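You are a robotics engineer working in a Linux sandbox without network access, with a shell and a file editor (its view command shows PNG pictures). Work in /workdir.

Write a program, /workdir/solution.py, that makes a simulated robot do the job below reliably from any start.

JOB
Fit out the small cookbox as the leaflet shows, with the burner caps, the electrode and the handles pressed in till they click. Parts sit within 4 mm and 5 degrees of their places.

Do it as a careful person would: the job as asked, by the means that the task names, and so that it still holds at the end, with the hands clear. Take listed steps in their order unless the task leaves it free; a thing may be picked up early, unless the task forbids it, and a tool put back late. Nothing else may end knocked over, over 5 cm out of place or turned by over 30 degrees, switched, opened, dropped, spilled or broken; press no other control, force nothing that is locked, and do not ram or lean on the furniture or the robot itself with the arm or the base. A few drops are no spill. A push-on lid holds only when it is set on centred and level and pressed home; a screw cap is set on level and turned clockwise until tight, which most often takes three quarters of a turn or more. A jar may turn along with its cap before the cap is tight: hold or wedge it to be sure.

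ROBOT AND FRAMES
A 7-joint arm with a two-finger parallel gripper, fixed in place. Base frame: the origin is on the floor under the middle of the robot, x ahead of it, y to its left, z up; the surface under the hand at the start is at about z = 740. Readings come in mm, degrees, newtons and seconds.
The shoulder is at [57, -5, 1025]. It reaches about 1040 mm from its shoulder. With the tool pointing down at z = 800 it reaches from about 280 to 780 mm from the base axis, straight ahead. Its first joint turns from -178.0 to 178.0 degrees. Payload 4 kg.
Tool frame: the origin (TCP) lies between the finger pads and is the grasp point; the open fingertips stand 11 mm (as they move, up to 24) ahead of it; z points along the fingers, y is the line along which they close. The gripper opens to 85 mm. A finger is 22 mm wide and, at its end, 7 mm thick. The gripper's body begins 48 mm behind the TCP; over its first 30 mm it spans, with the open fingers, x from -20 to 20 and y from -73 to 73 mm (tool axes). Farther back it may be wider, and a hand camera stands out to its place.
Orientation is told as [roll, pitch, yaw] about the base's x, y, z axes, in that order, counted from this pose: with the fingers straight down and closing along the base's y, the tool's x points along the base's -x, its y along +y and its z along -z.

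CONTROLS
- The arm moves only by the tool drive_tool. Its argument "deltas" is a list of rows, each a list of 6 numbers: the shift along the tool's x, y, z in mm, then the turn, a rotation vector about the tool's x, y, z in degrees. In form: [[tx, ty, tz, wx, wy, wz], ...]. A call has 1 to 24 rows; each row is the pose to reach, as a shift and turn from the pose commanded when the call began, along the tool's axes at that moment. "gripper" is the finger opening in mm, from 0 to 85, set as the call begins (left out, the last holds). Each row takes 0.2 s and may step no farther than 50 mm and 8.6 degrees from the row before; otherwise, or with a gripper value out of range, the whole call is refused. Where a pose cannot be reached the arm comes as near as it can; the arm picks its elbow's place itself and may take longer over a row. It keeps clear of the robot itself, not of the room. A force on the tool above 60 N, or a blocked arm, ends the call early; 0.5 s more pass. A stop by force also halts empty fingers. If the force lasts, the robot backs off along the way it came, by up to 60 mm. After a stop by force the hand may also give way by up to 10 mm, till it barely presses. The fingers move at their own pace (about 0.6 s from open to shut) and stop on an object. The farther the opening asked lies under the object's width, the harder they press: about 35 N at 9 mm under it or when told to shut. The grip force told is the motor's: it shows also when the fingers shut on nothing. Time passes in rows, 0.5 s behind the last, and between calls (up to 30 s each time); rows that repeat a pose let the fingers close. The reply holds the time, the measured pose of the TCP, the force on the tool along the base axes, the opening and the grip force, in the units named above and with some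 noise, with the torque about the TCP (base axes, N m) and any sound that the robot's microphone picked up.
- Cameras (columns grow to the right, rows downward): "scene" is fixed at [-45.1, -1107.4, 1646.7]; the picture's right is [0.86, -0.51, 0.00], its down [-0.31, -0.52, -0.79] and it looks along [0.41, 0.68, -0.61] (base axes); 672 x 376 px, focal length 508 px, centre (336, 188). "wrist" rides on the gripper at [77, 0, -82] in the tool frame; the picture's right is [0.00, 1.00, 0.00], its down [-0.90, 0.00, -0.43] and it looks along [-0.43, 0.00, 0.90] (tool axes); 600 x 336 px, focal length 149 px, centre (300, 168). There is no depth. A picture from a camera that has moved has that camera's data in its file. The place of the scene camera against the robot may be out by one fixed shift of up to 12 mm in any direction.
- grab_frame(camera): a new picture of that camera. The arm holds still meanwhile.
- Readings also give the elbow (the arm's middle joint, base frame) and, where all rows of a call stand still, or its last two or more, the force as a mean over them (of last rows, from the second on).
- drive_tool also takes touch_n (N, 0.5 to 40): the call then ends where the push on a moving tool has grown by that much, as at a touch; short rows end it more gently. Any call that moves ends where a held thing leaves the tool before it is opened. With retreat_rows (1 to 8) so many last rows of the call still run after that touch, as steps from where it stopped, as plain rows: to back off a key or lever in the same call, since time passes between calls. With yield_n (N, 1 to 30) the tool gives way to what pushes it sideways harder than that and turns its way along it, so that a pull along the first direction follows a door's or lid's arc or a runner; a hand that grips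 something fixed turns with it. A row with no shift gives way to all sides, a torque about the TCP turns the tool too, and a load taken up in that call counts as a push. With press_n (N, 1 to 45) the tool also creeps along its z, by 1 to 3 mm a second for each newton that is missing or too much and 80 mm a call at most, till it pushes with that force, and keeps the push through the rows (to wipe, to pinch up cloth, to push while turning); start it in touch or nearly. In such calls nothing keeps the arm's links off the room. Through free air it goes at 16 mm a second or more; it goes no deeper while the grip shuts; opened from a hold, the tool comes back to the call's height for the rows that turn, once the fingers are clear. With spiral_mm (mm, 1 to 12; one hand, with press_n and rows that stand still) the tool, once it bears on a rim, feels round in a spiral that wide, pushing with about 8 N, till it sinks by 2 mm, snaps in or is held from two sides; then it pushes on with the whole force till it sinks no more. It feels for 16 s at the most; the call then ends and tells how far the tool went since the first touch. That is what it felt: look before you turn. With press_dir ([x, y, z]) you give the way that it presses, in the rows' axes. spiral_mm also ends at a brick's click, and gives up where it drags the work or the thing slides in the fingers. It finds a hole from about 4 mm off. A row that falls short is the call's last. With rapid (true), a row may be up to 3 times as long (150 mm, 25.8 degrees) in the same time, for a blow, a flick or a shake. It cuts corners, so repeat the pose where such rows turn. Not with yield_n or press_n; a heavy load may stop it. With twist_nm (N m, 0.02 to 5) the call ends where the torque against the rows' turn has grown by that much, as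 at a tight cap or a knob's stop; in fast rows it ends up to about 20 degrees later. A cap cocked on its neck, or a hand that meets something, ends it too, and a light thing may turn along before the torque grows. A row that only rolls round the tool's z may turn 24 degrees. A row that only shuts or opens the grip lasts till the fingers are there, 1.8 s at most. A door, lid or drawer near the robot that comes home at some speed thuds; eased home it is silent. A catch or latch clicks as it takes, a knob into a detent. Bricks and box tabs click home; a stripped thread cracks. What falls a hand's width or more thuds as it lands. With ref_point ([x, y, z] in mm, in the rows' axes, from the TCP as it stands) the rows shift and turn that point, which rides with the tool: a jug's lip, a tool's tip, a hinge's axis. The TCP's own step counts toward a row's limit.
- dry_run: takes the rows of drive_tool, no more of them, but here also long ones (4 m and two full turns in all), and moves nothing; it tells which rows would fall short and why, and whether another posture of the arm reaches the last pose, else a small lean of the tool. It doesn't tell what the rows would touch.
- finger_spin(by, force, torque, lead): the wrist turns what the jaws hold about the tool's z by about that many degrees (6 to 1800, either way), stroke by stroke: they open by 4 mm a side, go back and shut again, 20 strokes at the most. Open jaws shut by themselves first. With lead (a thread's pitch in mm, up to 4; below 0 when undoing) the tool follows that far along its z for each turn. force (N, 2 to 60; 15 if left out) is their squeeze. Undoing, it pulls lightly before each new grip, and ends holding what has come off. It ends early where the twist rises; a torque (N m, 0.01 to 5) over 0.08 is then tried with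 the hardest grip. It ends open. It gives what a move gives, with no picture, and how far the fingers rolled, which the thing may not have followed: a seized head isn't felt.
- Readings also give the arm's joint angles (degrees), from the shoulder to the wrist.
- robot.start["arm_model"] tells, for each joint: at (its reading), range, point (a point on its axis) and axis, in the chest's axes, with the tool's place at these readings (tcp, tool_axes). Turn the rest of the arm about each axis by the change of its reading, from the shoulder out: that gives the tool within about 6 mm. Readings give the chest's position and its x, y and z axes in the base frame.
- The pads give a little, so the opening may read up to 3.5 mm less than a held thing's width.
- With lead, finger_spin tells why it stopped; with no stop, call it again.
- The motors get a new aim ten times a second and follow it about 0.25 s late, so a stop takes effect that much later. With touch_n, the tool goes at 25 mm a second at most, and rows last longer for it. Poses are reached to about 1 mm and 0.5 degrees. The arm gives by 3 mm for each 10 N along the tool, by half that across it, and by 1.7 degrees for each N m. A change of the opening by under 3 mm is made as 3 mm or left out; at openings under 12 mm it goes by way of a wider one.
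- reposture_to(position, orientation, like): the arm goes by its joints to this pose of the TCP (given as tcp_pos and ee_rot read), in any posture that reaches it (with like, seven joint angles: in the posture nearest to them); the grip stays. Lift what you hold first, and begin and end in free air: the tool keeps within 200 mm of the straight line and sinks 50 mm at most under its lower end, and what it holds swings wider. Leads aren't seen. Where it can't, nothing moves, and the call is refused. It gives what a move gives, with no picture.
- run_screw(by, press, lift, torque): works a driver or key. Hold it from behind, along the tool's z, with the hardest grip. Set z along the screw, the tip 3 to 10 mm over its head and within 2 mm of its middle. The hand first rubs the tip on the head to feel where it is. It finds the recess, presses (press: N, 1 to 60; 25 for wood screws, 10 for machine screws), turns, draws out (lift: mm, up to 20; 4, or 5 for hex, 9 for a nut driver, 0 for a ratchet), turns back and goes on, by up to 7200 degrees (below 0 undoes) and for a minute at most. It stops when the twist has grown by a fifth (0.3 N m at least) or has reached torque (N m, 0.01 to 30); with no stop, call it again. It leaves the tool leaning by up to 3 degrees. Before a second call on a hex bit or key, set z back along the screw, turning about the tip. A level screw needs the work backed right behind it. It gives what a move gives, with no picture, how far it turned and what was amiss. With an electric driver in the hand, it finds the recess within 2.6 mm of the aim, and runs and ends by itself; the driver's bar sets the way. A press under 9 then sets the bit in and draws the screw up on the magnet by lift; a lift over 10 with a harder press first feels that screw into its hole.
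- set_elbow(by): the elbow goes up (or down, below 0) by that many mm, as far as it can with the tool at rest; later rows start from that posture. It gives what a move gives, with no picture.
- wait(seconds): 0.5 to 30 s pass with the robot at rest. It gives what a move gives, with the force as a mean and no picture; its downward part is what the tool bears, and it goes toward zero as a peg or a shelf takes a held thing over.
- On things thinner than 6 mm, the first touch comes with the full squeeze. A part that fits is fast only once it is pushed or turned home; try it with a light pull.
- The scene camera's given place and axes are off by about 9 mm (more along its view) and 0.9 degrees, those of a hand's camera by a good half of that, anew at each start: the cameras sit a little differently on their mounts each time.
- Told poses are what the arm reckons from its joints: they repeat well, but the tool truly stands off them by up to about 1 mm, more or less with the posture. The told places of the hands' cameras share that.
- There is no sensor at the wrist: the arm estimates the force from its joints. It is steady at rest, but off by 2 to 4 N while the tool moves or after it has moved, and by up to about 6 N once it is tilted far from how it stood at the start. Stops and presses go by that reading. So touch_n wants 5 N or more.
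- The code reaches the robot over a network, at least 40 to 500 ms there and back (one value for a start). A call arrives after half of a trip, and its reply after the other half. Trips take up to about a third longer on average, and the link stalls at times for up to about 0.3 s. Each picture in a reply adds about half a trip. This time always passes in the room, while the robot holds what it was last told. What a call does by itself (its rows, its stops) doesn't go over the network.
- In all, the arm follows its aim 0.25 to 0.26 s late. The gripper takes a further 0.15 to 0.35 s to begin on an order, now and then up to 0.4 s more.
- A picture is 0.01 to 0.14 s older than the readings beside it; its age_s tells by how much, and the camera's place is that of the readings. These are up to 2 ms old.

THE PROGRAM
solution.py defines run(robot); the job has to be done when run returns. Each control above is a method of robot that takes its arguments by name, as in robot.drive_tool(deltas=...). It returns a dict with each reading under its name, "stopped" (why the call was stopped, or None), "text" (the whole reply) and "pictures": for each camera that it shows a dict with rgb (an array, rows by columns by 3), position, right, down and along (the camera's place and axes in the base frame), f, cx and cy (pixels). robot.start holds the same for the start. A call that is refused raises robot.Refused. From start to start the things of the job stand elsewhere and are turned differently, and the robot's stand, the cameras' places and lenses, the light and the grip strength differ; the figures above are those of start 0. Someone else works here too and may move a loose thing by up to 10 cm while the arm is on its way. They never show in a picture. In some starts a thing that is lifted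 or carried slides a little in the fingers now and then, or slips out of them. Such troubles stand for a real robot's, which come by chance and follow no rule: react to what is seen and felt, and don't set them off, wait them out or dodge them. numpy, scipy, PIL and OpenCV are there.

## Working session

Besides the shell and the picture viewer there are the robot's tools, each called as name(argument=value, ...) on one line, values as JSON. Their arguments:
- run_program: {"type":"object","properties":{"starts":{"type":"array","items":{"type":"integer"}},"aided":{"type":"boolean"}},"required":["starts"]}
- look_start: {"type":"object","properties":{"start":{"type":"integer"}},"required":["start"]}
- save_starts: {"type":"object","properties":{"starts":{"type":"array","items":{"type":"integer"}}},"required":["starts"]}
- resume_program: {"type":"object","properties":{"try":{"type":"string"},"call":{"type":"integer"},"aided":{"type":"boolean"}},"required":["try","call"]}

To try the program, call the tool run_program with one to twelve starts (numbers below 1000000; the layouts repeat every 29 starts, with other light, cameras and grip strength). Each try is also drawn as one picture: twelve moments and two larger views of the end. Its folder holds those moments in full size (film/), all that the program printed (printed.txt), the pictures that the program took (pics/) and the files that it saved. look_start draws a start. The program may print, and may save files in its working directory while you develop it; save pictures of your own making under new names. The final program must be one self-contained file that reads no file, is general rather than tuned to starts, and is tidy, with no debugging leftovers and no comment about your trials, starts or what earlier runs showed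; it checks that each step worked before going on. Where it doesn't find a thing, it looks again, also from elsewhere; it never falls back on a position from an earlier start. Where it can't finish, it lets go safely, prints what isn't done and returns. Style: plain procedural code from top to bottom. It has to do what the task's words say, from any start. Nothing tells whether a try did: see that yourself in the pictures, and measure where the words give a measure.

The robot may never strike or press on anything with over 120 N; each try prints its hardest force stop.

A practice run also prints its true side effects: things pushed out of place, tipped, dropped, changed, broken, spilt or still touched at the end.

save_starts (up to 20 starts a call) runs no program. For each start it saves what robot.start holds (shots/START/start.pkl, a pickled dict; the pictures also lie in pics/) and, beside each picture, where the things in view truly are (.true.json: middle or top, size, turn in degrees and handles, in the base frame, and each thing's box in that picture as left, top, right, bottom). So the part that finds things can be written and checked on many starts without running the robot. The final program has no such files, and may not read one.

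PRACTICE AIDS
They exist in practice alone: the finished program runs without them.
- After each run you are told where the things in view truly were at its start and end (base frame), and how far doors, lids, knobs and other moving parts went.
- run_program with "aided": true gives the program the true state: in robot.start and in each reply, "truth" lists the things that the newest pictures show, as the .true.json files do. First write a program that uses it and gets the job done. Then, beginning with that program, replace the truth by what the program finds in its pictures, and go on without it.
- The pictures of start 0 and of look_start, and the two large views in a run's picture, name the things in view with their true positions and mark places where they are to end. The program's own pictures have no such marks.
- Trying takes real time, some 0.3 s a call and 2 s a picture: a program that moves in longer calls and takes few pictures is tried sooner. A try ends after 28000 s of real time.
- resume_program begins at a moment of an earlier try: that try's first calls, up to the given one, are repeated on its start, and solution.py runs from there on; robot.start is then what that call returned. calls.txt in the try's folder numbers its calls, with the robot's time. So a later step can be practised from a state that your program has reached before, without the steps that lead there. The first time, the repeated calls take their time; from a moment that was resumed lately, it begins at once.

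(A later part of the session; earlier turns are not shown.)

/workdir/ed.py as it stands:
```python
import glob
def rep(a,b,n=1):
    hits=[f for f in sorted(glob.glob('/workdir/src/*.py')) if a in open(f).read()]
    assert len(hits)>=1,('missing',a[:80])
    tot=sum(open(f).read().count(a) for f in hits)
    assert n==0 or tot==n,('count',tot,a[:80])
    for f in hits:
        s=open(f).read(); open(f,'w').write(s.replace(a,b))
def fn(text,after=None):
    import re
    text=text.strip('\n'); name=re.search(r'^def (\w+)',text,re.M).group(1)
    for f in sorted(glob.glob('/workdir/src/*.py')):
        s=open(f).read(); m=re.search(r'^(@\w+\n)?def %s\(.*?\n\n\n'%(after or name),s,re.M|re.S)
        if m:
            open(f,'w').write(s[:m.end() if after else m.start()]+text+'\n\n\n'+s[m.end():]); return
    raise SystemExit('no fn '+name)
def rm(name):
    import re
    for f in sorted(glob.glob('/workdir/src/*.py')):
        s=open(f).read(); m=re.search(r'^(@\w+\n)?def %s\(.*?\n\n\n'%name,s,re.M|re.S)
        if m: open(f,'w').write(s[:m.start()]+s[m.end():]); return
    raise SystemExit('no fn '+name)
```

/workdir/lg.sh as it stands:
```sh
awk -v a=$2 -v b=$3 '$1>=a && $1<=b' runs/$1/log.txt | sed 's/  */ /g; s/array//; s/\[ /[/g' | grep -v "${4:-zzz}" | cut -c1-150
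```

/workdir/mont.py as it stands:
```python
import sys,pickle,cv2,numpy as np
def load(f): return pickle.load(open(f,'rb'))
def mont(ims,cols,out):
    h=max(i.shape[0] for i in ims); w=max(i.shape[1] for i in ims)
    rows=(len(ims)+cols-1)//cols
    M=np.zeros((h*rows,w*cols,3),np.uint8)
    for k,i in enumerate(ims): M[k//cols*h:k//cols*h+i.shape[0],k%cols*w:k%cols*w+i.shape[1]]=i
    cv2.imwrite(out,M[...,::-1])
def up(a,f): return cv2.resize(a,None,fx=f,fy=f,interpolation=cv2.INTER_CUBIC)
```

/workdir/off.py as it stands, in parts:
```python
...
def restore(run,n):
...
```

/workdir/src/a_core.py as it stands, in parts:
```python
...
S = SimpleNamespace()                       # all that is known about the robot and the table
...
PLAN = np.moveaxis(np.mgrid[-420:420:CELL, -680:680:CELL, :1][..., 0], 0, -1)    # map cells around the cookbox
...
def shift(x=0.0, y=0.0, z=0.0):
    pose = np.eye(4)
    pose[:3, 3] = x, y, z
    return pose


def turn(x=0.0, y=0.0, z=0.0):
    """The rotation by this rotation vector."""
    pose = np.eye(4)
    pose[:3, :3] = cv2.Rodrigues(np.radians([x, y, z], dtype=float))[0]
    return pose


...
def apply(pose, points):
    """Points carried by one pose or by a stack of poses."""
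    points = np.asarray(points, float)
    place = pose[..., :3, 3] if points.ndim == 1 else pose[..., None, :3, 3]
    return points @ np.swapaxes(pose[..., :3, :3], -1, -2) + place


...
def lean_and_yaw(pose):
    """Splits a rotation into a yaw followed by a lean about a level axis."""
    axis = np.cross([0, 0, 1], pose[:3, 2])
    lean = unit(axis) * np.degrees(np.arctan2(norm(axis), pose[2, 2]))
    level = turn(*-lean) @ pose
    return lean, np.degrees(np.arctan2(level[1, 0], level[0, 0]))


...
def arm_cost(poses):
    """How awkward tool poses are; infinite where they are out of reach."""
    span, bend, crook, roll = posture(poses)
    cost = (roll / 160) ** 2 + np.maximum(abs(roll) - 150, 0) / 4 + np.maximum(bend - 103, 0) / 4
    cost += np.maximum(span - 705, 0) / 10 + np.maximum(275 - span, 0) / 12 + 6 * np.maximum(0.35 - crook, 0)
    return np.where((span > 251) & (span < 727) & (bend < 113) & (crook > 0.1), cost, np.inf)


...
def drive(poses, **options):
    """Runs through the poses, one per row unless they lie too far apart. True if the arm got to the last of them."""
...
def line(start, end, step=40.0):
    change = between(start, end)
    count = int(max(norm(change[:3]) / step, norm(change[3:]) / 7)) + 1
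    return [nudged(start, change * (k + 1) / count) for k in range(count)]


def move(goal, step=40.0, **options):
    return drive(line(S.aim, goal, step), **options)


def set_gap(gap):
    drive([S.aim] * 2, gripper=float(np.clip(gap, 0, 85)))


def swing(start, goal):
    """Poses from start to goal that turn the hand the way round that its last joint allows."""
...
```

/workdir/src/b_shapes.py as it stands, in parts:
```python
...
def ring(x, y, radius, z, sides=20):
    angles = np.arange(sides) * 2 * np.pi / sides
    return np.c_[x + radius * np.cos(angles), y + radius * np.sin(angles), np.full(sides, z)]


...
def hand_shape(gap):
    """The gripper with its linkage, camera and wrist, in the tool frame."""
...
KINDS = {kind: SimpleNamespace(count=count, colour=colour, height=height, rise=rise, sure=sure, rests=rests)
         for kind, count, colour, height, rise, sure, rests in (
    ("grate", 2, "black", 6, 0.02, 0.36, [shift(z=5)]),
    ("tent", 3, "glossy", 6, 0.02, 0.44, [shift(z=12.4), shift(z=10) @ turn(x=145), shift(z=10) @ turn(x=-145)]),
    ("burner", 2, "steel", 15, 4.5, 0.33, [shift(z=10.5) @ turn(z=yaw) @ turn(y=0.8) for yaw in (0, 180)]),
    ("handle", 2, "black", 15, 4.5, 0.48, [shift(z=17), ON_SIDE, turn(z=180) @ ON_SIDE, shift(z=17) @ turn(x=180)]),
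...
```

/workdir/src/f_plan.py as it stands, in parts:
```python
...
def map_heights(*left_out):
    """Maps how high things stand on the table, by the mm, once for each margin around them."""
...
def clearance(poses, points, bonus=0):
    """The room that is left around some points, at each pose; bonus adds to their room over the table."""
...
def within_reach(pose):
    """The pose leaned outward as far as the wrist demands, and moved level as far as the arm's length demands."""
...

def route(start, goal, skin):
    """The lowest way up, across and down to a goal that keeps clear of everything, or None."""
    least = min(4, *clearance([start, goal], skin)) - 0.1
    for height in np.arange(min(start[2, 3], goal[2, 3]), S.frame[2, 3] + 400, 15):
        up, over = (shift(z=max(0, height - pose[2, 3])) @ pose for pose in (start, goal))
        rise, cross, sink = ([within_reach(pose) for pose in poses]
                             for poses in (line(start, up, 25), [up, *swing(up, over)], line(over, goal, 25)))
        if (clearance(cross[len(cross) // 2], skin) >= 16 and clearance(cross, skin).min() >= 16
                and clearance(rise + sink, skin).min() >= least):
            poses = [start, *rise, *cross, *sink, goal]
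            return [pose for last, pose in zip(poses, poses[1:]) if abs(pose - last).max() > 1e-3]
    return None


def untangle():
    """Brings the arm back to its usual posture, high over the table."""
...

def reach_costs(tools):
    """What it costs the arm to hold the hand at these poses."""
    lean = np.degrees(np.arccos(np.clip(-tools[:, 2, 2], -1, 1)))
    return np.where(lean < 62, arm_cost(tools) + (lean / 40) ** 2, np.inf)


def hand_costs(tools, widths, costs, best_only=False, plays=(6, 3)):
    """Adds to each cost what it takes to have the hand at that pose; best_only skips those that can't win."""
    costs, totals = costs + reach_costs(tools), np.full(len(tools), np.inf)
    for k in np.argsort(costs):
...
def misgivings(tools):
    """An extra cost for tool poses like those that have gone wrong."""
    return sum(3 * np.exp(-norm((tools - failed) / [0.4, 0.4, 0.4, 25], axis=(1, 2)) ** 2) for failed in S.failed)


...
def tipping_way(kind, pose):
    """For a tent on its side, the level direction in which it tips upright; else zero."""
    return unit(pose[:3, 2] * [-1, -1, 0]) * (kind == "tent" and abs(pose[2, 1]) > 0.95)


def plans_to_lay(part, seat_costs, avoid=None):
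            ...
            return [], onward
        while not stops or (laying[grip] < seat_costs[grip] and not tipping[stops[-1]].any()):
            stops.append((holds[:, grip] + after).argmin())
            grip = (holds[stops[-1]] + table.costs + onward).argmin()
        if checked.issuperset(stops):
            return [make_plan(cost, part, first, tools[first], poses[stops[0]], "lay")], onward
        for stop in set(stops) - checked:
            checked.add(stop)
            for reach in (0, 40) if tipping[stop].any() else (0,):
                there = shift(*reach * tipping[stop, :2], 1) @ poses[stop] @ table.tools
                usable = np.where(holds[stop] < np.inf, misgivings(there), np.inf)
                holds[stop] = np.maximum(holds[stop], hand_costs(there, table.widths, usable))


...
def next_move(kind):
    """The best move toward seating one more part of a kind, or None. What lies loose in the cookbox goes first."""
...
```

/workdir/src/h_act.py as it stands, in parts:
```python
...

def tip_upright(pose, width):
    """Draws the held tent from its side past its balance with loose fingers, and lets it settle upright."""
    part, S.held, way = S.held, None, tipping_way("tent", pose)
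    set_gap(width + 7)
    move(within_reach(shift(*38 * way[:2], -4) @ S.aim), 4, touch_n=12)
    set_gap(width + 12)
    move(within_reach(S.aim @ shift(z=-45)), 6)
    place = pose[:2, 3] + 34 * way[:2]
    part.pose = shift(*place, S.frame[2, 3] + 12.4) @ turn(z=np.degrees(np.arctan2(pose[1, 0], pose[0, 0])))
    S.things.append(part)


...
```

```bash
cd /workdir && cat src/e_parts.py src/d_find.py
```

```text
# ---------------------------------------------------------------- finding things

def tints(rgb):
    """How much colours look like each material (0: not, 1: fully), judged against the table's colour."""
    red, light, blue = np.moveaxis(np.log((np.maximum(rgb, 0) + 8) / (S.table_colour + 8)), -1, 0)
    red, blue = red - light, blue - light
    shares = {"black": (-light - 0.35) / 0.55,
              "grey": np.minimum((blue - 0.02) / 0.06, (-light - 0.2) / 0.25),
              "steel": np.minimum((blue - 0.02) / 0.06, (light + 1.1) / 0.3),
              "white": np.minimum(blue / 0.09, (light + 0.6) / 0.3),
              "copper": (red + 0.3 * np.minimum(blue, 0) - 0.07) / 0.12,
              "brass": (-blue - red - 0.1) / 0.2,
              "wood": np.minimum((red - blue * np.clip(0.3 + 2.5 * light, 0.3, 0.8)) / 0.08, (0.7 - red + blue) / 0.1),
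              "paper": (blue - 0.02) / 0.07,
              "card": (-blue - 0.14) / 0.07}
    shares["glossy"] = np.maximum(shares["black"], np.minimum(shares["steel"], 0.8))
    return {name: np.clip(share, -0.4, 1.4).astype(np.float32) for name, share in shares.items()}


def disc(radius):
    return cv2.getStructuringElement(cv2.MORPH_ELLIPSE, (2 * radius + 1, 2 * radius + 1))


def on_plan(pose, points):
    """Column and row of points on the map of the table."""
    return (apply(inv(S.frame) @ pose, points) - PLAN[0, 0])[..., 1::-1] / CELL


def shell():
    """The cookbox as a plain solid, which is all that matters for things outside it."""
    return SimpleNamespace(shape=SHELL, pose=S.box.pose)


def in_box(pose):
    """Whether a place lies in the cookbox or on top of it."""
    x, y, z = abs(inv(S.box.pose) @ pose)[:3, 3]
    return x < 110 and y < (168 if z > 60 else 140)


def neighbours(thing):
    """The things that may hide this one."""
    near = [other for other in S.things if other is not thing
            and norm(other.pose[:3, 3] - thing.pose[:3, 3]) < other.shape.radius + thing.shape.radius + 30]
    return near + [S.box if in_box(thing.pose) else shell()]


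def apart(one, other):
    """The width of the gap between two things."""
    points, others = (apply(thing.pose, thing.shape.skin[::4]) for thing in (one, other))
    return norm(points[:, None] - others, axis=2).min()


def overhead(views, height, farthest=700):
    """The map of the table at some height, as each cell's three best views show it, and where it is seen."""
    points = apply(S.frame, PLAN + [0, 0, height])
    coarse = points[1::2, 1::2].reshape(-1, 3)
    weights = np.zeros((len(views) + 2, len(coarse)))
    for view, weight in zip(views, weights):
        ways = view.told[:3, 3] - coarse
        weight += ways[:, 2] / (ways * ways).sum(1)
        weight[weight < 1 / farthest] = 0
        weight[weight > 0] *= in_sight(view, coarse[weight > 0], [shell()])
    order = np.argsort(-weights, axis=0)[:3]
    weights = np.take_along_axis(weights, order, 0)
    order = np.where(weights[0] > 0, np.where(weights > 0.45 * weights[0], order, order[0]), -1)
    order = order.reshape(3, len(points) // 2, -1).repeat(2, 1).repeat(2, 2)
    colours = np.full((3, *points.shape), S.table_colour, np.float32)
    for k, view in enumerate(views):
        cells = np.nonzero(order == k)
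        colours[cells] = sample(view.rgb, project(view, points[cells[1:]]))
    return colours, order[0] >= 0


def map_table(views):
    """Notes where the table top extends, and where tall things stand on it behind the cookbox."""
    colours = cv2.blur(overhead(views, 0)[0].mean(0), (3, 3))
    distant = cv2.blur(overhead(views, 0, 1500)[0].mean(0), (3, 3))
    x, y = PLAN[..., 0], PLAN[..., 1]
    along_x, along_y = (norm(step, axis=2) for step in np.gradient(np.log(colours + 8) @ CONTRAST, axis=(0, 1)))
    front = x[(np.percentile(along_x, 35, axis=1) * (x[:, 0] < -130) * (x[:, 0] > -400)).argmax(), 0]
    ends = np.percentile(along_y[(x[:, 0] > front) & (x[:, 0] < 100)], 20, axis=0)
    right, left = (y[0, (ends * (side * y[0] > 450)).argmax()] for side in (-1, 1))
    S.inland = np.float32(np.min([x - front, y - right, left - y], axis=0))
    S.top = np.uint8(S.inland > 0)
    tall = np.zeros_like(S.top)
    for tint, size, margin in (tints(colours)["paper"], 33, 13), (tints(distant)["card"], 17, 25):
        patches = cv2.morphologyEx(np.uint8((tint > 0.5) & (x > 120)), cv2.MORPH_CLOSE, disc(2)) & S.top
        tall |= cv2.dilate(cv2.morphologyEx(patches, cv2.MORPH_OPEN, np.ones((size, size))), np.ones((3, margin)))
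    depth = CELL * np.cumsum(np.maximum.accumulate(tall), axis=0, dtype=float)
    S.tall = np.where((y < right - 40) | (y > left + 40), 900, np.minimum(3 * depth, 270))


def best_matches(tint, free, room, shape, rest, count):
    """Spots in some room on the table where the top view of a shape covers a tint and has none around it."""
    size = int(shape.radius / CELL) + 6
    if shape.radius < 30:       # strips along walls and edges are no small parts
        strips = [cv2.morphologyEx(tint, cv2.MORPH_OPEN, np.ones(bar)) for bar in ((1, 25), (25, 1))]
        tint = tint - np.max(strips, 0).clip(0)
    layers = np.float32([tint * free, free])
    best, best_yaw = np.zeros(tint.shape), np.zeros(tint.shape)
    for yaw in np.linspace(0, 180, int(shape.radius / 6) * 2 if shape.radius > 30 else 1, endpoint=False):
        inside = np.zeros((2 * size + 1, 2 * size + 1), np.float32)
        for solid in shape.solids:
            paint(inside, apply(turn(z=yaw) @ rest, solid)[:, 1::-1] / CELL + size, 1)
        rim = cv2.dilate(inside, disc(4)) - inside
        (fill, shown), (spill, beside) = ([cv2.filter2D(layer, -1, part / part.sum()) for layer in layers]
                                          for part in (inside, rim))
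        score = (fill - shown * spill / (beside + 0.01)) * np.minimum(1.5 * beside, 1) * room
        best_yaw[score > best], best = yaw, np.maximum(score, best)
    spots = []
    while len(spots) < count and best.max() > 0.2:
        cell = np.unravel_index(best.argmax(), best.shape)
        spots.append(S.frame @ shift(*PLAN[cell]) @ turn(z=best_yaw[cell]))
        paint(best, on_plan(spots[-1] @ rest, shape.corners), 0, 3)
    return spots


def view_worth(thing, view):
    """The share of a thing that a view shows, over its distance in dm."""
    skin = apply(thing.pose, thing.shape.skin[::len(thing.shape.skin) // 60 + 1])
    others = [other for other in neighbours(thing) if other.shape.radius > 150]
    return (100 * in_sight(view, skin, others) / norm(skin - view.told[:3, 3], axis=1)).mean()


def best_views(thing, views, least=0.11):
    worth = np.array([view_worth(thing, view) for view in views])
    return [views[k] for k in np.argsort(-worth)[:4] if worth[k] > least]


def colour_share(thing, views):
    """How well the colour of its kind fills a thing's outline."""
    colour, others = KINDS[thing.kind].colour, neighbours(thing)
    core = np.concatenate([solid.mean(0) + share * (solid - solid.mean(0))
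                           for solid in thing.shape.solids for share in (0.2, 0.45, 0.7)])
    core, shares = apply(thing.pose, core), [0]
    for view in views:
        shares += list(tints(sample(view.rgb, project(view, core[in_sight(view, core, others)])))[colour])
    return np.clip(shares, 0, 1).mean()


def gleam(thing, views):
    """How well the upper side of a white thing stands out from its surroundings; its flanks mirror the table."""
    body = thing.shape.solids[0]
    core, shares = apply(thing.pose, body * [0.65, 0.65, 0.9]), []
    top = core[core[:, 2] > np.percentile(core[:, 2], 75) - 0.1]
    for view in views:
        seen = in_sight(view, top, neighbours(thing))
        if seen.mean() > 0.5:
            inside = sample(view.rgb, project(view, top[seen]))
            outside = sample(view.rgb, cv2.convexHull(np.float32(project(view, apply(thing.pose, 1.7 * body)))))
            own, other = (np.log(rgb + 8) @ [[0, 0], [0, -13], [6, 13]] for rgb in (inside, outside[:, 0]))
            lead = np.percentile(own, 60, axis=0) - np.percentile(other, 75, axis=0)      # lighter, or bluer
            shares.append(np.clip([lead.max(), np.median(tints(inside)["white"])], 0, 1).prod())
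    return np.mean(shares or [0])


def on_end(thing):
    """Whether a burner or the tube stands on end, where it mirrors the table and hardly shows its slots."""
    return thing.kind in ("burner", "tube") and abs(thing.pose[2, 0]) > 0.99


def refit(thing, views, rise=None, tilt=0.05):
    """Fits a thing that lies about right, and scores how well the views bear it out."""
    spread = (5, 5, rise or KINDS[thing.kind].rise, tilt, tilt, 5)
    support = fit(thing, views, spread, (3, 2, 1.5), neighbours(thing))
    colour = 0.8 if on_end(thing) else (gleam if thing.kind == "electrode" else colour_share)(thing, views)
    toppled = 1.15 if thing.kind == "handle" else 0.88      # where a handle's tab meets its grip, no edge shows
    thing.score = support * colour / KINDS[thing.kind].sure * (1 if thing.pose[2, 2] > 0.5 else toppled)
    thing.score *= inland(thing.pose, [0, 0, 0]) > -5
    return thing


def settle(kind, spot, views):
    """The thing near this spot on the table, in whichever of its rests the views bear out best."""
    rise, swivel, rests = KINDS[kind].rise, min(20, 350 / SHAPES[kind].radius), KINDS[kind].rests
    ranges = dict(x=(15, 3), y=(9, 3), z=(rise, 4.5), yaw=(swivel, swivel / 2))
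    if "rack" in kind:
        ranges, rests = dict(x=(54, 3), y=(4, 2)), [shift(y=y) @ rest for y in range(-30, 31, 10) for rest in rests]
        spot = spot @ turn(z=-wrapped(4 * lean_and_yaw(inv(S.frame) @ spot)[1]) / 4)
    tries = [make_thing(kind, spot @ shift(z=rise) @ rest) for rest in rests]
    views = best_views(tries[0], views)
    for thing in tries:
        scan(thing, views, around(thing.pose, spot, **ranges), neighbours(thing), outline="rack" not in kind)
    return best_of(refit(thing, views) for thing in [*tries, make_thing(kind, spot @ rests[0])])


def rules_out(thing, kind):
    """Whether a thing is seen too well for one of some kind to be in its place; any dark edge may pass for a handle."""
    return thing.score > (0.45 if kind == "handle" else 0.7)


def update_things(views):
    """Checks the loose things that the views show well, and looks in them for those that are missing."""
    maps = cache(lambda height: overhead(views, height))
    for kind, facts in KINDS.items():
        found = [thing for thing in loose(kind) if not in_box(thing.pose) and (kind in LEAFLET or thing.score < 1)
                 and best_views(thing, views, 0.3) and len(best_views(thing, views)) > 1]
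        S.things = without(S.things, found)
        for thing, score in [(thing, thing.score) for thing in found]:
            if refit(thing, best_views(thing, views), 0.02).score > 0.65:
                thing.score = max(thing.score, min(score, 0.99))
        count = facts.count - sum(thing.kind == kind for thing in S.things)
        if sum(thing.score > 1 for thing in found) < count:
            colours, seen = maps(facts.height)
            free = np.uint8(seen)
            for thing in S.things:
                if rules_out(thing, kind) and ("rack" not in thing.kind or "rack" in kind):
                    paint(free, on_plan(thing.pose, thing.shape.corners), 0, 0 if "rack" in kind else 2)
            room = S.top & cv2.erode(np.uint8(S.tall == 0), disc(3 + facts.height // 2))
            for thing in S.mistaken:
                if thing.kind == kind:
                    paint(room, on_plan(thing.pose, 0.3 * thing.shape.corners), 0, 5)
            tint = np.average(np.sort(tints(colours)[facts.colour], axis=0), 0, (2, 2, 1))
            for spot in best_matches(tint, free, room, SHAPES[kind], facts.rests[0], count + min(len(views), 7)):
                if sum(thing.score > (1 if kind in LEAFLET else 1.4) for thing in distinct(found)) < count:
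                    found.append(settle(kind, spot, views))
        S.things += [thing for thing in distinct(found)[:count] if thing.score > 0.35]


def distinct(things):
    """These things, the best first, without those that take up the room of a better one or of the cookbox."""
    kept = []
    for thing in sorted(things, key=lambda thing: -thing.score):
        points = apply(thing.pose, 0.7 * thing.shape.skin[::5])
        inside = np.zeros(len(points), bool)
        better = [other for other in S.things if rules_out(other, thing.kind) and "rack" not in other.kind + thing.kind
                  and other.score * other.shape.radius > 0.8 * thing.score * thing.shape.radius]
        for other in kept + better:
            inside |= (abs(apply(inv(other.pose), points)) < other.shape.corners.max(0) + [1, 1, 10]).all(1)
        sunk = (abs(apply(inv(S.box.pose @ shift(z=52)) @ thing.pose, thing.shape.skin)) < (106, 137, 38)).all(1)
        if inside.mean() < 0.3 and sunk.mean() < (0.3 if thing.kind in LEAFLET else 0.01):
            kept.append(thing)
    return kept


def slot_roll(part, views):
    """By how much a burner or the tube is rolled beyond its pose, going by its slots and the burner's tab."""
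    rolls = np.arange(-180, 180, 5 if part.kind == "burner" else 90)
    along, others = np.arange(-42, 42, 0.75), neighbours(part)
    normals = np.c_[0 * rolls, -np.sin(np.radians(rolls)), np.cos(np.radians(rolls))]
    points = apply(part.pose, (9 if part.kind == "burner" else 7) * normals[:, None] + np.outer(along, [1, 0, 0]))
    waves = np.exp(2j * np.pi * np.outer(along, 1 / np.arange(4.4, 6.6, 0.1)))
    merit = np.zeros(len(rolls))
    for view in views:
        facing = (unit(view.told[:3, 3] - points) * (normals @ part.pose[:3, :3].T)[:, None]).sum(2)
        weights = np.maximum(facing - 0.2, 0) * in_sight(view, points.reshape(-1, 3), others).reshape(facing.shape)
        light = np.log(sample(view.rgb, project(view, points)).mean(2) + 8)
        merit += abs((weights * (light - cv2.blur(light, (9, 1)))) @ waves).max(1) - 0.018 * weights.sum(1)
    if part.kind == "burner":
        tab = SimpleNamespace(shape=make_shape(part.shape.solids[-1:]), pose=part.pose)
        poses = around(part.pose, part.pose, x=(2, 2), y=(3, 1), z=(3, 1), roll=(180, 5))
        edges = edge_merit(tab, views, poses, others, reach=1).reshape(len(rolls) + 1, -1).max(1)[:-1]
        merit = np.tanh(merit) + merit / 15 + 10 * edges / (edges.max() + 5)
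    return rolls[merit.argmax()]


def hole_end(cap, views):
    """Above 0 where the views show a cap's hole in the end that its pose has for the top."""
    votes = 0
    for view, end in product(views, (1, -1)):
        points = apply(cap.pose, np.r_[ring(0, 0, 1, 9.2 * end), ring(0, 0, 5, 9.2 * end)])
        facing = unit(view.told[:3, 3] - points[0]) @ cap.pose[:3, 2] * end
        if facing > 0.3 and in_sight(view, points, neighbours(cap)).mean() > 0.9:
            middle, rim = np.median(np.log(sample(view.rgb, project(view, points))[:, 0] + 8).reshape(2, -1), axis=1)
            votes += end * facing * np.clip(rim - middle - 0.25, -0.25, 0.5)
    return votes


def turn_to_match(part, views):
    """Among the poses that give a part much the same outline, the one that its details bear out."""
    if part.kind in ("burner", "tube") and not on_end(part):
        part.pose = part.pose @ turn(x=slot_roll(part, views))
        refit(part, views, 2, 1 if part.kind == "burner" else 0.05)
    turns = {"burner": [turn(z=180)], "electrode": [turn(y=180)] if part.pose[2, 2] < 0.8 else [],
             "handle": [shift(z=5.5) @ turn(x=roll) @ shift(z=-5.5) for roll in (90, 180, 270)]}.get(part.kind, [])
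    part = likeliest(part, [realign(make_thing(part.kind, part.pose @ way), views, 1) for way in turns])
    if (part.kind == "grate" and part.pose[2, 2] < 0) or (part.kind == "cap" and hole_end(part, views) > 0):
        part.pose = part.pose @ turn(y=180)
    if part.kind in ("cap", "electrode"):
        part.pose = part.pose @ turn(z=-np.degrees(np.arctan2(*part.pose[2, :2])))
    return part


def realign(thing, views, tilt=0.05):
    """Refits a thing, and tries it further along its own axes, where repeated edges may have misled the fit."""
    refit(thing, views, 1 if tilt > 1 else None, tilt)
    length, width, _ = np.ptp(thing.shape.corners, axis=0)
    for ranges in (dict(x=(3, 1), y=(min(0.62 * width, 28), 1)),
                   dict(x=(length / (3 if width > 40 else 8), 1), y=(3, 1))):
        trial = make_thing(thing.kind, thing.pose)
        scan(trial, views, around(thing.pose, thing.pose, **ranges), neighbours(thing))
        if refit(trial, views, 1 if tilt > 1 else None, tilt).score > thing.score:
            thing.pose, thing.score = trial.pose, trial.score
    return thing


def polished(kind, pose, views, spreads=(4, 3, 2, 1.5, 1), count=600):
    """A part fitted from a pose that may be tilted any way and be off by about the first of these spreads."""
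    thing = make_thing(kind, pose)
    others = neighbours(thing)
    for reach, part in (2.5, spreads[:-2]), (1.5, spreads[-2:]):
        breed(thing, [thing.pose], lambda poses: edge_merit(thing, views, poses, others, reach=reach), part, count)
    return refit(refit(thing, views, 3, 6), views, 3, 6)


def steadiness(part):
    """1 where a part bears on something all around its middle; less where it would fall, or reaches into something."""
    points, sunk = apply(part.pose, part.shape.skin), max(-footing(part), 2.5)
    room = np.maximum(clearance(shift(), points[:, None]), 0)
    feet = cv2.convexHull(np.float32(points[room < room.min() + 2 + part.shape.radius / 40, :2]))
    overhang = -min(cv2.pointPolygonTest(feet, part.pose[:2, 3].tolist(), True), 0)
    fixed = np.concatenate([apply(inv(part.pose) @ thing.pose, thing.shape.skin) for thing in [S.box, *seated()]])
    fixed = fixed[(abs(fixed) < part.shape.corners.max(0)).all(1)]
    for planes in part.shape.planes:
        sunk = -(fixed @ planes[:, :3].T + planes[:, 3]).max(1).min(initial=-sunk)
    return np.clip(1.35 - sunk / 10 - room.min() / 20 - overhang / part.shape.radius, 0.4, 1)


def likeliest(part, rivals):
    """The fit of a part that is borne out best and would stay put; a rival has to be clearly better."""
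    return max([part, *rivals], key=lambda thing: thing.score * steadiness(thing) * (1.06 if thing is part else 1))


def footing(part):
    """How far a part's lowest point lies over the table, or over the floor of the cookbox."""
    lowest = min(apply(part.pose, part.shape.corners), key=lambda corner: corner[2])
    return lowest[2] - S.frame[2, 3] - (15 if in_box(part.pose) and in_box(shift(*lowest)) else 0.3)


def at_rest(part, views):
    """The part fitted in each of its ways to rest on a level surface, about where it lies."""
    yaw = np.degrees(np.arctan2(part.pose[1, 0], part.pose[0, 0]))
    for rest in KINDS[part.kind].rests:
        thing = make_thing(part.kind, shift(*part.pose[:3, 3]) @ turn(z=yaw) @ turn(*rotvec(rest)))
        thing.pose = shift(z=-footing(thing) * (footing(thing) < 12)) @ thing.pose
        swivel = min(20, 350 / part.shape.radius)
        scan(thing, views, around(thing.pose, x=(12, 2), y=(12, 2), z=(3, 3), yaw=(swivel, swivel)), neighbours(thing))
        yield refit(refit(thing, views, 2), views, 2)


def changes(view, before):
    """A map of where a view of the cookbox differs from an earlier one from the same place."""
    pixels = (np.float32(project(seen, apply(seen.box, oblong(-100, 100, -100, 100, 50)))) for seen in (before, view))
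    old = cv2.warpPerspective(before.rgb, cv2.getPerspectiveTransform(*pixels), view.clear.shape[::-1])
    new, old = (np.log(cv2.GaussianBlur(rgb, (0, 0), 0.7) + 10) @ CONTRAST for rgb in (view.rgb, old))
    old += np.median(new - old, axis=(0, 1))
    return np.tanh(5 * norm(new - np.clip(new, cv2.erode(old, disc(1)), cv2.dilate(old, disc(1))), axis=2))


def hunt(kind, views, cues, place):
    """The best guess at a part that may lie any way near a place, from maps of where each view hints at it."""
    map_heights()
    corner = shift(*place[:2] - 200, S.frame[2, 3]) @ np.diag([5, 5, 5, 1])
    cells = apply(corner, np.moveaxis(np.mgrid[:81, :81, :30], 0, -1))
    space, free = np.full(cells.shape[:3], -0.6), clearance(shift(z=3), cells[..., None, :]) > 0
    free &= sample(S.top, on_plan(shift(), cells), cv2.INTER_NEAREST) > 0
    free &= in_box(shift(*place)) | (abs(apply(inv(S.box.pose), cells))[..., :2] > (110, 140)).any(-1)
    seen = np.array([in_sight(view, cells[free], [S.box, *S.things]) for view in views])
    hints = np.array([np.log(0.05 + 2 * sample(cue, project(view, cells[free]))) for view, cue in zip(views, cues)])
    space[free] = np.maximum((hints * seen).sum(0) / (seen.sum(0) + 1.5), -0.3) * np.where(seen.sum(0) > 1, 1, 0.3)
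    best, rough, shape = make_thing(kind, shift(*place)), make_thing(kind, None), SHAPES[kind]
    core = 0.9 * S.random.choice(shape.skin, 150)

    def filling(poses):
        return map_coordinates(space, apply(inv(corner) @ poses, core).T, order=1, cval=-0.6).mean(0)

    for _ in range(4):
        chance = np.maximum(space.ravel(), 0.001) ** 4
        poses = np.array([shift(*spot) @ turn(z=S.random.uniform(0, 360))
                          @ turn(*rotvec(S.random.choice(KINDS[kind].rests)))
                          for spot in S.random.choice(cells.reshape(-1, 3), 3000, p=chance / chance.sum())])
        breed(rough, poses, lambda poses: filling(poses) - poses[:, 2, 3] / 500,
              np.geomspace(2 + shape.radius / 10, 1.5, 14), 2000)
        level = rough.pose @ turn(x=np.degrees(np.arctan2(-rough.pose[2, 1], rough.pose[2, 2])))
        poses = [rough.pose @ turn(x=roll) for roll in (0, 180)]
        poses += [level @ turn(z=yaw) @ turn(x=roll)
                  for yaw in range(0, LEAFLET[kind][1], 180) for roll in range(0, 360, 45)]
        tries = [polished(kind, pose, views, (3, 2, 1.5, 1), 200)
                 for pose in poses if filling(pose) > filling(rough.pose) - 0.25]
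        tries = sorted(tries, key=lambda thing: -thing.score)[:3]
        tries = [realign(best_of([thing, polished(kind, thing.pose, views)]), views, 3) for thing in tries]
        for thing in tries:
            thing.score *= np.clip(0.7 + 2 * filling(thing.pose), 0, 1.1) * steadiness(thing)
        best = best_of([best, *tries])
        if best.score > 1.35:
            break
        tried = (abs(apply(inv(rough.pose), cells)) < shape.corners.max(0) + 6).all(-1)
        space[tried & (space > 0)] *= min(best_of(tries).score, 0.8)
    return best


def study(part, views):
    """Refines the pose and the score of a part from close views."""
    known, S.things = S.things, without(S.things, [part])
    map_heights()
    seen = realign(make_thing(part.kind, part.pose), views, 3 if in_box(part.pose) else 0.05)
    slant = 200 / part.shape.radius
    propped = clearance(shift(z=2) @ seen.pose, part.shape.skin, 25) < 6
    if propped:
        tilted = polished(part.kind, seen.pose, views)
        if norm(between(seen.pose, tilted.pose)[3:5]) > slant or in_box(part.pose):
            seen = likeliest(seen, [tilted])
    if seen.score * steadiness(seen) < 1.3 or in_box(part.pose):
        seen = likeliest(seen, at_rest(seen, views))
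    seen = turn_to_match(seen, views)
    for _ in range(16 if propped and seen.score * steadiness(seen) < 1.3 else 0):
        trial = make_thing(part.kind, nudged(seen.pose, S.random.normal(0, (1.5, 1.5, 4, slant, slant, slant / 2))))
        seen = likeliest(seen, [refit(refit(trial, views, 3, 3), views, 3, 3)])
    seen = turn_to_match(seen, views)
    lean = lean_and_yaw(seen.pose)[0]
    if part.kind in CLICKING and norm(lean) < 9:      # so small a lean hardly shows on a small part
        upright = refit(make_thing(part.kind, nudged(seen.pose, np.r_[0, 0, 0, -lean])), views, 1, 0.01)
        seen = upright if upright.score > 0.8 * seen.score else seen
    lowered = refit(make_thing(part.kind, shift(z=-footing(seen)) @ seen.pose), views, 0.02)
    if footing(seen) < 2 or (footing(seen) < 8 and lowered.score > 0.9 * seen.score * steadiness(seen)):
        seen = lowered
    part.pose, part.score, S.things = seen.pose, seen.score * steadiness(seen), known
    return part


def calibrate_on_fingers(views):
    """Finds how the camera sits on its mount from the open fingers, which stay put in all these views."""
    still = SimpleNamespace(**vars(views[0]))
    offsets = [between(inv(still.tool) @ still.told, inv(view.tool) @ view.told) for view in views]
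    S.camera = nudged(inv(still.tool) @ still.told, np.mean(offsets, axis=0))
    still.told, still.clear = S.camera, np.ones_like(still.clear)
    still.rgb = np.percentile([view.rgb for view in views], 80, axis=0).astype(np.float32)
    pads = SimpleNamespace(shape=pads_shape(still.gap), pose=np.eye(4))
    links = SimpleNamespace(shape=make_shape(hand_shape(round(still.gap)).solids[3:9:5]), pose=np.eye(4))
    S.mount, S.mount_certainty = np.eye(4), np.diag(1 / np.square([5, 5, 6, 0.5, 0.5, 0.5]))
    scan(pads, [still], around(pads.pose, S.camera, x=(14, 2), y=(14, 2), z=(24, 3)), [links])
    scan(pads, [still], around(pads.pose, S.camera, x=(3, 1), y=(3, 1), z=(4, 1)), [links])
    S.mount, pads.pose = inv(pads.pose @ S.camera) @ S.camera, np.eye(4)
    return fit(pads, [still], [1e-4] * 6, (3, 2, 1.5, 1.5), [links], trust=4)
```

```bash
cd /workdir && bash lg.sh 026_start111 255 520 FAILED | head -60; grep -n "blocked" runs/026_start111/log.txt | cut -c1-400; grep -n "reach" runs/026_start111/log.txt | grep '!' | cut -c1-400
```

```text
 265 c122 p51 check_box True [0.3 -0.2 0. ] s0.47 TRUE[-0.4 -0.2] y-0.1 t0 
 265 c122 p51 note_if_seated True [0. 0.6 66. ] yaw-0 tilt1 
 265 c122 p51 confirm True tent s1.32 TRUE[-0.4 -0.2 -0. ] y-0.1 t0 
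 265 c122 p51 seat True 
 276 c128 p54 study tent [134.7 355.4 12.4] yaw85 tilt0 s1.61 TRUE[0.5 -0.1 -0.4] y0.3 t0 views 3 
 276 c128 p54 >> seat tent cost 3.1 lean 20,20 grip [-21. 0. 13.] to [0.3 -72.1 66.1] yaw0 tilt0
 282 c131 p55 reach_for (([0.1, 0.3, -0. ]), 's0.84', 'TRUE[0.5 -0.1 -0.4] y0.3 t0') 
 286 c134 p56 look_in_hand [0.1 0. 0.4 -0.2 -0.1 0.1] s0.77 TRUE[0.1 -0.1 -0.2] y0.2 t0 
 287 c135 p56 pick (True, 44.0) 
 293 c136 p56 INJECT tent [142.3 267.5 93.6] yaw10 tilt83
 299 c141 p56 ! the forearm leant on something, up to 17 N / stops so far: 1 / stopped in row 11: the arm was blocked F [-3.2, 1.0, -4.1] gap 57.0 ([3
 302 c142 p56 ! the forearm leant on something, up to 6 N / stops so far: 1 F [-4.6, -0.7, -3.8] gap 57.0 ([386.7, 620.2, 1167.9], [82.9, 2.4, -105.4]
 304 c143 p56 ! stops so far: 1 F [-4.9, 0.9, -1.8] gap 57.0 ([383.3, 538.6, 1361.1], [83.0, 2.4, -105.3], [94.4, 50.7, 38.3, 21.7, 54.3, 97.3, 18.3])
 306 c144 p56 ! stops so far: 1 F [1.8, -0.6, 0.3] gap 0.0 ([459.6, 534.9, 843.8], [0.3, -0.3, -120.3], [53.9, 60.2, 1.9, 44.6, -1.3, 75.5, 7.1])
 310 c146 p57 ! stops so far: 1 F [1.1, 0.2, -0.7] gap 0.0 ([328.2, 612.0, 843.5], [0.2, 0.1, -120.2], [67.6, 59.9, 3.7, 45.4, -3.1, 74.7, -5.0])
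 313 c148 p58 ! stops so far: 1 F [-0.2, -1.7, -0.8] gap 0.0 ([352.5, 526.6, 805.3], [14.4, 13.7, -73.4], [57.5, 43.6, -5.8, 94.8, 12.0, 22.4, 33.5])
 315 c149 p59 update_things +tent [149.1 272.3 10. ] yaw27 tilt145 s1.21 TRUE[0.2 -0.5 0.1] y0.3 t146; -tent 
 315 c149 p59 search tent missing False 
 315 c150 p59 ! stops so far: 1 F [0.9, -1.8, -2.5] gap 0.0 ([406.9, 658.3, 814.5], [14.4, 13.9, -66.3], [56.2, 59.1, -12.3, 58.0, 12.3, 44.1, 43.8])
 320 c152 p60 ! stops so far: 1 F [1.2, -1.5, -1.6] gap 0.0 ([384.8, 715.5, 832.5], [30.5, -27.1, 14.7], [55.6, 56.5, -18.6, 73.9, 48.0, 15.1, 98.8])
 324 c154 p61 ! stops so far: 1 F [-0.3, -2.1, -1.7] gap 0.0 ([281.3, 713.1, 815.1], [0.1, 20.2, -113.1], [76.1, 58.4, 5.9, 58.0, -3.7, 43.8, -4.8])
 329 c155 p62 update_things -tent 
 329 c155 p62 hunt tent [138.9 287.4 22.9] yaw-153 tilt50 s0.39 TRUE[10.3 -15.5 -12.9] y0.2 t146 [10s]
 329 c155 p62 study tent [148.1 272.9 10.8] yaw-153 tilt146 s1.17 TRUE[1.1 -1. -0.8] y0.3 t146 views 3 
 329 c155 p62 next_move NONE tent 
 329 c156 p62 ! stops so far: 1 F [-1.1, -0.3, -0.5] gap 0.0 ([364.8, 582.1, 813.0], [-14.3, 13.9, -169.5], [72.0, 48.3, 15.6, 82.7, -18.4, 31.3, -37.
 349 c158 p63 ! stops so far: 1 F [0.7, 0.6, -0.9] gap 0.0 ([493.9, 531.1, 838.0], [-0.2, 0.1, -122.9], [52.4, 63.6, 6.7, 38.1, -6.4, 78.4, 8.9])
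 352 c160 p64 ! stops so far: 1 F [1.3, -1.1, -1.2] gap 0.0 ([365.5, 613.8, 838.5], [0.0, 0.1, -123.0], [65.3, 63.5, 6.7, 38.2, -6.1, 78.3, -4.1])
 354 c161 p65 update_things -tent 
 354 c161 p65 study tent [149.4 272.1 10.5] yaw26 tilt145 s1.01 TRUE[-0.2 -0.2 -0.4] y0.6 t146 views 3 
 354 c162 p65 ! stops so far: 1 F [-0.6, -1.5, 0.8] gap 0.0 ([364.7, 582.6, 813.8], [-14.6, 13.9, -169.7], [71.3, 48.1, 14.4, 82.8, -17.0, 30.8, -38.2
 360 c164 p66 ! stops so far: 1 F [0.2, -0.6, -0.4] gap 0.0 ([494.5, 532.1, 839.5], [-0.1, -0.3, -122.6], [51.7, 64.3, 3.9, 36.2, -3.7, 79.8, 8.1])
 363 c166 p67 ! stops so far: 1 F [2.4, -0.8, -1.0] gap 0.0 ([365.8, 614.6, 839.4], [0.2, -0.1, -122.7], [64.6, 64.1, 4.0, 36.8, -3.5, 79.3, -4.9])
 365 c167 p68 update_things +tent [149.2 272. 10. ] yaw26 tilt145 s1.13 TRUE[0. -0.2 0.1] y0.5 t146; -tent 
 365 c167 p68 study tent [149.4 272.1 10.4] yaw26 tilt145 s1.11 TRUE[-0.1 -0.2 -0.3] y0.5 t146 views 3 
 365 c167 p68 >> lay tent cost 18.1 lean 10,61 grip [-3.5 -27. -17.2] to [4. 376. 22.3] yaw30 tilt88
 365 c168 p68 ! stops so far: 1 F [0.9, -1.3, 0.0] gap 18.1 ([450.6, 624.1, 807.2], [-2.8, 9.9, -109.0], [55.7, 66.2, 0.3, 39.0, -6.1, 66.0, 17.7])
 371 c169 p68 ! stops so far: 1 F [1.0, -1.2, 0.3] gap 18.1 ([450.6, 624.4, 808.0], [-2.8, 10.0, -109.0], [55.7, 66.1, 0.3, 39.1, -6.1, 66.0, 17.7])
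 372 c170 p69 reach_for (([-0.4, -0.5, -0. ]), 's0.68', 'TRUE[-0.1 -0.2 -0.3] y0.5 t146') 
 372 c171 p69 ! stops so far: 1 F [0.4, -1.8, 0.2] gap 18.1 
 375 c172 p69 ! stops so far: 1 F [0.1, -1.7, 0.2] gap 5.9 ([449.4, 623.5, 779.8], [-2.8, 10.0, -109.0], [55.7, 67.6, 0.0, 41.1, -6.0, 62.6, 18.0])
 377 c173 p70 look_in_hand [-0.5 0.3 -0.4 -0.1 0.7 0.2] s0.40 TRUE[1. -1.3 0.6] y-0.2 t149 
 377 c174 p70 ! stops so far: 1 F [0.4, -1.3, -1.8] gap 5.9 ([448.9, 623.7, 802.1], [-2.8, 10.0, -109.0], [55.7, 66.2, 0.0, 40.1, -5.9, 64.9, 17.6])
 378 c174 p70 pick (True, 5.9) 
 378 c175 p70 ! stops so far: 1 F [2.5, -0.2, -2.0] gap 5.9 ([302.9, 587.7, 806.7], [-60.2, 5.0, -112.9], [35.8, 78.9, -26.2, 44.8, -30.8, 82.1, 34.6]
 382 c176 p70 ! stops so far: 1 F [2.1, 0.3, -1.9] gap 5.9 ([302.9, 586.6, 806.7], [-60.2, 5.0, -112.9], [35.7, 78.7, -26.2, 45.2, -30.8, 81.9, 34.7])
 382 c177 p71 look_in_hand [0.5 0.5 0.3 -0.1 -0.2 0.4] s0.37 TRUE[0.8 -1.2 -0.5] y-7.0 t92 
 382 c178 p71 ! stops so far: 1 F [2.1, -0.1, -1.8] gap 5.9 ([303.0, 586.8, 807.5], [-60.2, 5.0, -112.9], [35.7, 78.7, -26.2, 45.1, -30.8, 82.0, 34.7]
 384 c179 p71 ! stops so far: 1 F [2.2, -0.1, -1.8] gap 5.9 ([303.1, 586.9, 807.6], [-60.2, 5.0, -112.9], [35.7, 78.7, -26.2, 45.1, -30.8, 82.0, 34.7]
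 385 c180 p71 ! stops so far: 1 F [2.8, 0.5, 0.3] gap 5.9 
 388 c180 p71 feel (True, 'left 0.3', ([4. , 376.6, 22.5])) 
 388 c181 p71 ! stops so far: 1 F [3.1, 0.5, 0.1] gap 12.9 ([302.6, 586.2, 789.6], [-60.4, 5.4, -112.9], [35.7, 80.5, -26.2, 44.7, -30.6, 81.2, 36.1])
 389 c182 p71 ! stops so far: 1 F [3.4, 0.5, 0.8] gap 12.9 
 392 c183 p71 ! stops so far: 1 F [3.4, 0.6, 0.6] gap 18.1 ([339.0, 575.6, 785.2], [-60.4, 5.4, -112.9], [34.8, 83.9, -25.5, 35.6, -29.6, 87.8, 34.9])
 393 c184 p71 ! stops so far: 1 F [2.9, 0.6, 0.7] gap 18.1 ([375.2, 559.3, 807.5], [-60.3, 5.4, -112.9], [33.4, 85.0, -25.2, 27.5, -29.2, 95.3, 32.6])
 396 c184 p71 lay True 
 396 c185 p71 ! stops so far: 1 F [2.0, -4.0, -0.5] gap 0.0 ([228.7, 529.7, 815.7], [-14.4, 14.0, -160.6], [84.2, 38.5, 15.7, 104.9, -22.7, 19.0, -31.
 400 c187 p72 ! stops so far: 1 F [1.0, -0.1, -1.4] gap 0.0 ([296.0, 576.0, 841.2], [0.1, -0.3, -158.9], [70.9, 53.0, 7.6, 61.0, -6.8, 66.6, -42.4])
 401 c189 p73 ! stops so far: 1 F [1.8, 0.3, -0.8] gap 0.0 ([226.2, 560.7, 841.0], [-0.1, 0.0, -113.7], [71.5, 48.0, -3.5, 71.8, 2.9, 60.3, -9.0])
 404 c190 p74 update_things +tent [1.4 387.4 10. ] yaw32 tilt145 s1.13 TRUE[0.1 -0.2 0.1] y0.3 t146; +tent [-98.3 325.2 10. ] yaw111 tilt145 s0.99 TRU
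37: 299 c141 p56  ! the forearm leant on something, up to 17 N / stops so far: 1 / stopped in row 11: the arm was blocked F [-3.2, 1.0, -4.1] gap 57.0 ([387.0, 624.1, 974.7], [83.0, 2.4, -105.3], [95.8, 78.2, 34.4, 34.5, 47.7, 89.2, -19.3])
185: 615 c279 p98   ! out of reach, approached as far as the arm can: row 3 (row 3: joint 6, 7 at its end (1 is at the shoulder); short by 25.0 mm and 0.0 degrees) / stops so far: 1 F [-2.0, 0.1, -1.8] gap 18.1 ([241.4, 491.4, 1265.9], [-60.4, -1.1, 76.3], [92.7, 37.1, -14.5, 43.3, 70.8, 117.5, 175.1])
```

```bash
cd /workdir && ls runs/026_start111/film | head -20; cat > u3.py <<'E'
from off import *
restore('026_start111',90)
print(S.frame, lean_and_yaw(S.frame))
ys=np.nonzero(S.top.any(0))[0]; xs=np.nonzero(S.top.any(1))[0]
print(PLAN[xs[0],ys[0]],PLAN[xs[-1],ys[-1]])
print(apply(inv(S.frame),[90,703,1012]))
E
python u3.py; grep -n FAILED runs/026_start111/log.txt | head -4 | cut -c1-200;  grep -n FAILED runs/026_start121/log.txt | head -2 | cut -c1-200
```

```text
00_0s.png
01_30s.png
02_58s.png
03_77s.png
04_124s.png
05_183s.png
06_233s.png
07_293s.png
08_349s.png
09_415s.png
10_534s.png
11_617s.png
[[  0.71  -0.71   0.   549.82]
 [  0.71   0.71  -0.   325.26]
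 [ -0.     0.     1.   739.93]
 [  0.     0.     0.     1.  ]] (array([ 0.,  0., -0.]), np.float64(45.02607258406099))
[-282 -594    0] [418 596   0]
[-57.77 592.27 272.07]
39: 304 c142 p56   travel ('FAILED', '[ 16.  273.6  69.3] yaw15 tilt160', '[ 93.4 323.9 428. ] yaw30 tilt97') 
146: 534 c244 p89  travel ('FAILED', '[-31.4 216.4 100. ] yaw67 tilt160', '[-75.7 365.3 259.8] yaw29 tilt120') 
148: 536 c245 p89  travel ('FAILED', '[-141.3  290.9  101.3] yaw65 tilt180', '[-75.3 364.8 453.5] yaw29 tilt120') 
182: 612 c277 p98  travel ('FAILED', '[-65.9 325.9 102.1] yaw-113 tilt160', '[-77.9 363.8 258.7] yaw-149 tilt120') 
41: 324 c133 p51  travel ('FAILED', '[-93.3 233.7  75.4] yaw70 tilt160', '[-76.5 370.8  84.7] yaw38 tilt119') 
42: 325 c134 p51  travel ('FAILED', '[-46.5 299.4 101.4] yaw68 tilt180', '[-76.1 370.5 102.3] yaw38 tilt119') 
```

View /workdir/runs/026_start111/film/07_293s.png

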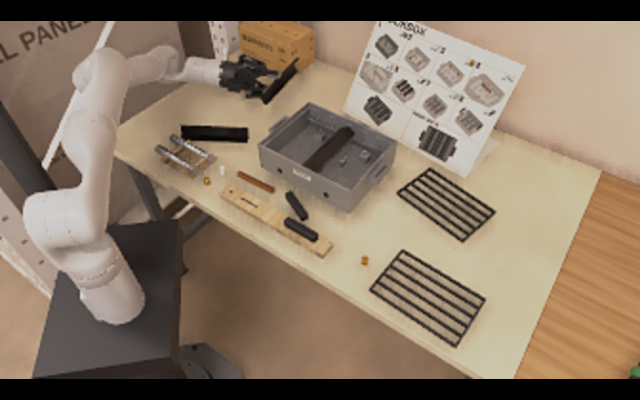

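```bash
cd /workdir && cat > e_tip.py <<'E'
from ed import *
fn('''
def tip_upright(pose, width):
    """Draws the held tent from its side past its balance with loose fingers, then draws them out from under it."""
    part, S.held, way = S.held, None, tipping_way("tent", pose)[:2]
    drive([shift(z=-2) @ S.aim] * 4, gripper=float(width + 4))
    move(shift(*30 * way, -2) @ S.aim, 4, touch_n=12)
    set_gap(width + 30)
    move(shift(*40 * way) @ S.aim, 4, touch_n=12)
    part.pose = shift(*pose[:2, 3] + 36 * way, S.frame[2, 3]) @ turn(z=lean_and_yaw(pose)[1]) @ KINDS["tent"].rests[0]
    S.things.append(part)
''')
fn('''
def reach_costs(tools):
    """What it costs the arm to hold the hand at these poses, with its wrist well off what stands beside the table."""
    lean = np.degrees(np.arccos(np.clip(-tools[:, 2, 2], -1, 1)))
    costs = np.where(lean < 62, arm_cost(tools) + (lean / 40) ** 2, np.inf)
    room = clearance(shift(z=300) @ tools[costs < np.inf], ring(0, 0, 52, -350, 6))
    costs[costs < np.inf] += np.where(room >= 16, 0, np.inf)
    return costs
''')
fn('''
def route(start, goal, skin):
    """The lowest way up, across and down to a goal that keeps clear of everything, or None."""
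    least, from_wall = min(4, *clearance([start, goal], skin)) - 0.1, clearance(shift(z=300) @ start, skin)
    for height in np.arange(min(start[2, 3], goal[2, 3]), S.frame[2, 3] + 400, 15):
        up, over = (shift(z=max(0, height - pose[2, 3])) @ pose for pose in (start, goal))
        rise, cross, sink = ([within_reach(pose) for pose in poses]
                             for poses in (line(start, up, 25), [up, *swing(up, over)], line(over, goal, 25)))
        needed = np.clip(from_wall - 9 + 2 * np.arange(len(cross)), 1, 16)
        if (clearance(cross[len(cross) // 2], skin) >= needed[0] and (clearance(cross, skin) >= needed).all()
                and clearance(rise + sink, skin).min() >= least):
            poses = [start, *rise, *cross, *sink, goal]
            return [pose for last, pose in zip(poses, poses[1:]) if abs(pose - last).max() > 1e-3]
    return None
''')
rep('''            for reach in (0, 40) if tipping[stop].any() else (0,):
                there = shift(*reach * tipping[stop, :2], 1) @ poses[stop] @ table.tools
                usable = np.where(holds[stop] < np.inf, misgivings(there), np.inf)
                holds[stop] = np.maximum(holds[stop], hand_costs(there, table.widths, usable))
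''','''            for reach, spread in ((0, 0), (35, 18), (70, 18)) if tipping[stop].any() else ((0, 0),):
                there = shift(*reach * tipping[stop, :2], 1) @ poses[stop] @ table.tools
                usable = np.where(holds[stop] < np.inf, misgivings(there), np.inf)
                holds[stop] = np.maximum(holds[stop], hand_costs(there, table.widths + spread, usable))
''')
E
python e_tip.py; cat > u3.py <<'E'
from off import *
restore('026_start111',68)
S.held=None
t=time.time(); p=next_move('tent'); print(time.time()-t, p.purpose,p.cost,(inv(S.frame)@p.goal)[:3,3],p.grip[:3,3],p.width)
tool=p.goal@p.grip; way=tipping_way('tent',p.goal); map_heights(p.part)
for r,g,z in((0,10,-2),(30,10,-4),(30,36,-4),(70,36,-4)):
    T=shift(*r*way[:2],z)@tool; sk=hand_shape(g).skin; P=apply(T,sk); i=P[:,2].argmin()
    print(r,g,clearance(T,sk),P[i,2]-740,sk[i],arm_cost(T[None]))
E
python u3.py
```

```text
2.4542665481567383 lay 18.20647142401776 [ -4.  436.   22.3] [ -3.46 -27.04 -17.21] 6.4
0 10 22.209692080154994 22.141088507143763 [-13.5  62.2 -62. ] [0.07]
30 10 20.209700308361633 20.141088507143763 [-13.5  62.2 -62. ] [0.06]
30 36 10.27628022835085 10.207692255148118 [-11.    25.5   23.17] [0.06]
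70 36 10.276291199293034 10.207692255148118 [-11.    25.5   23.17] [0.06]
```

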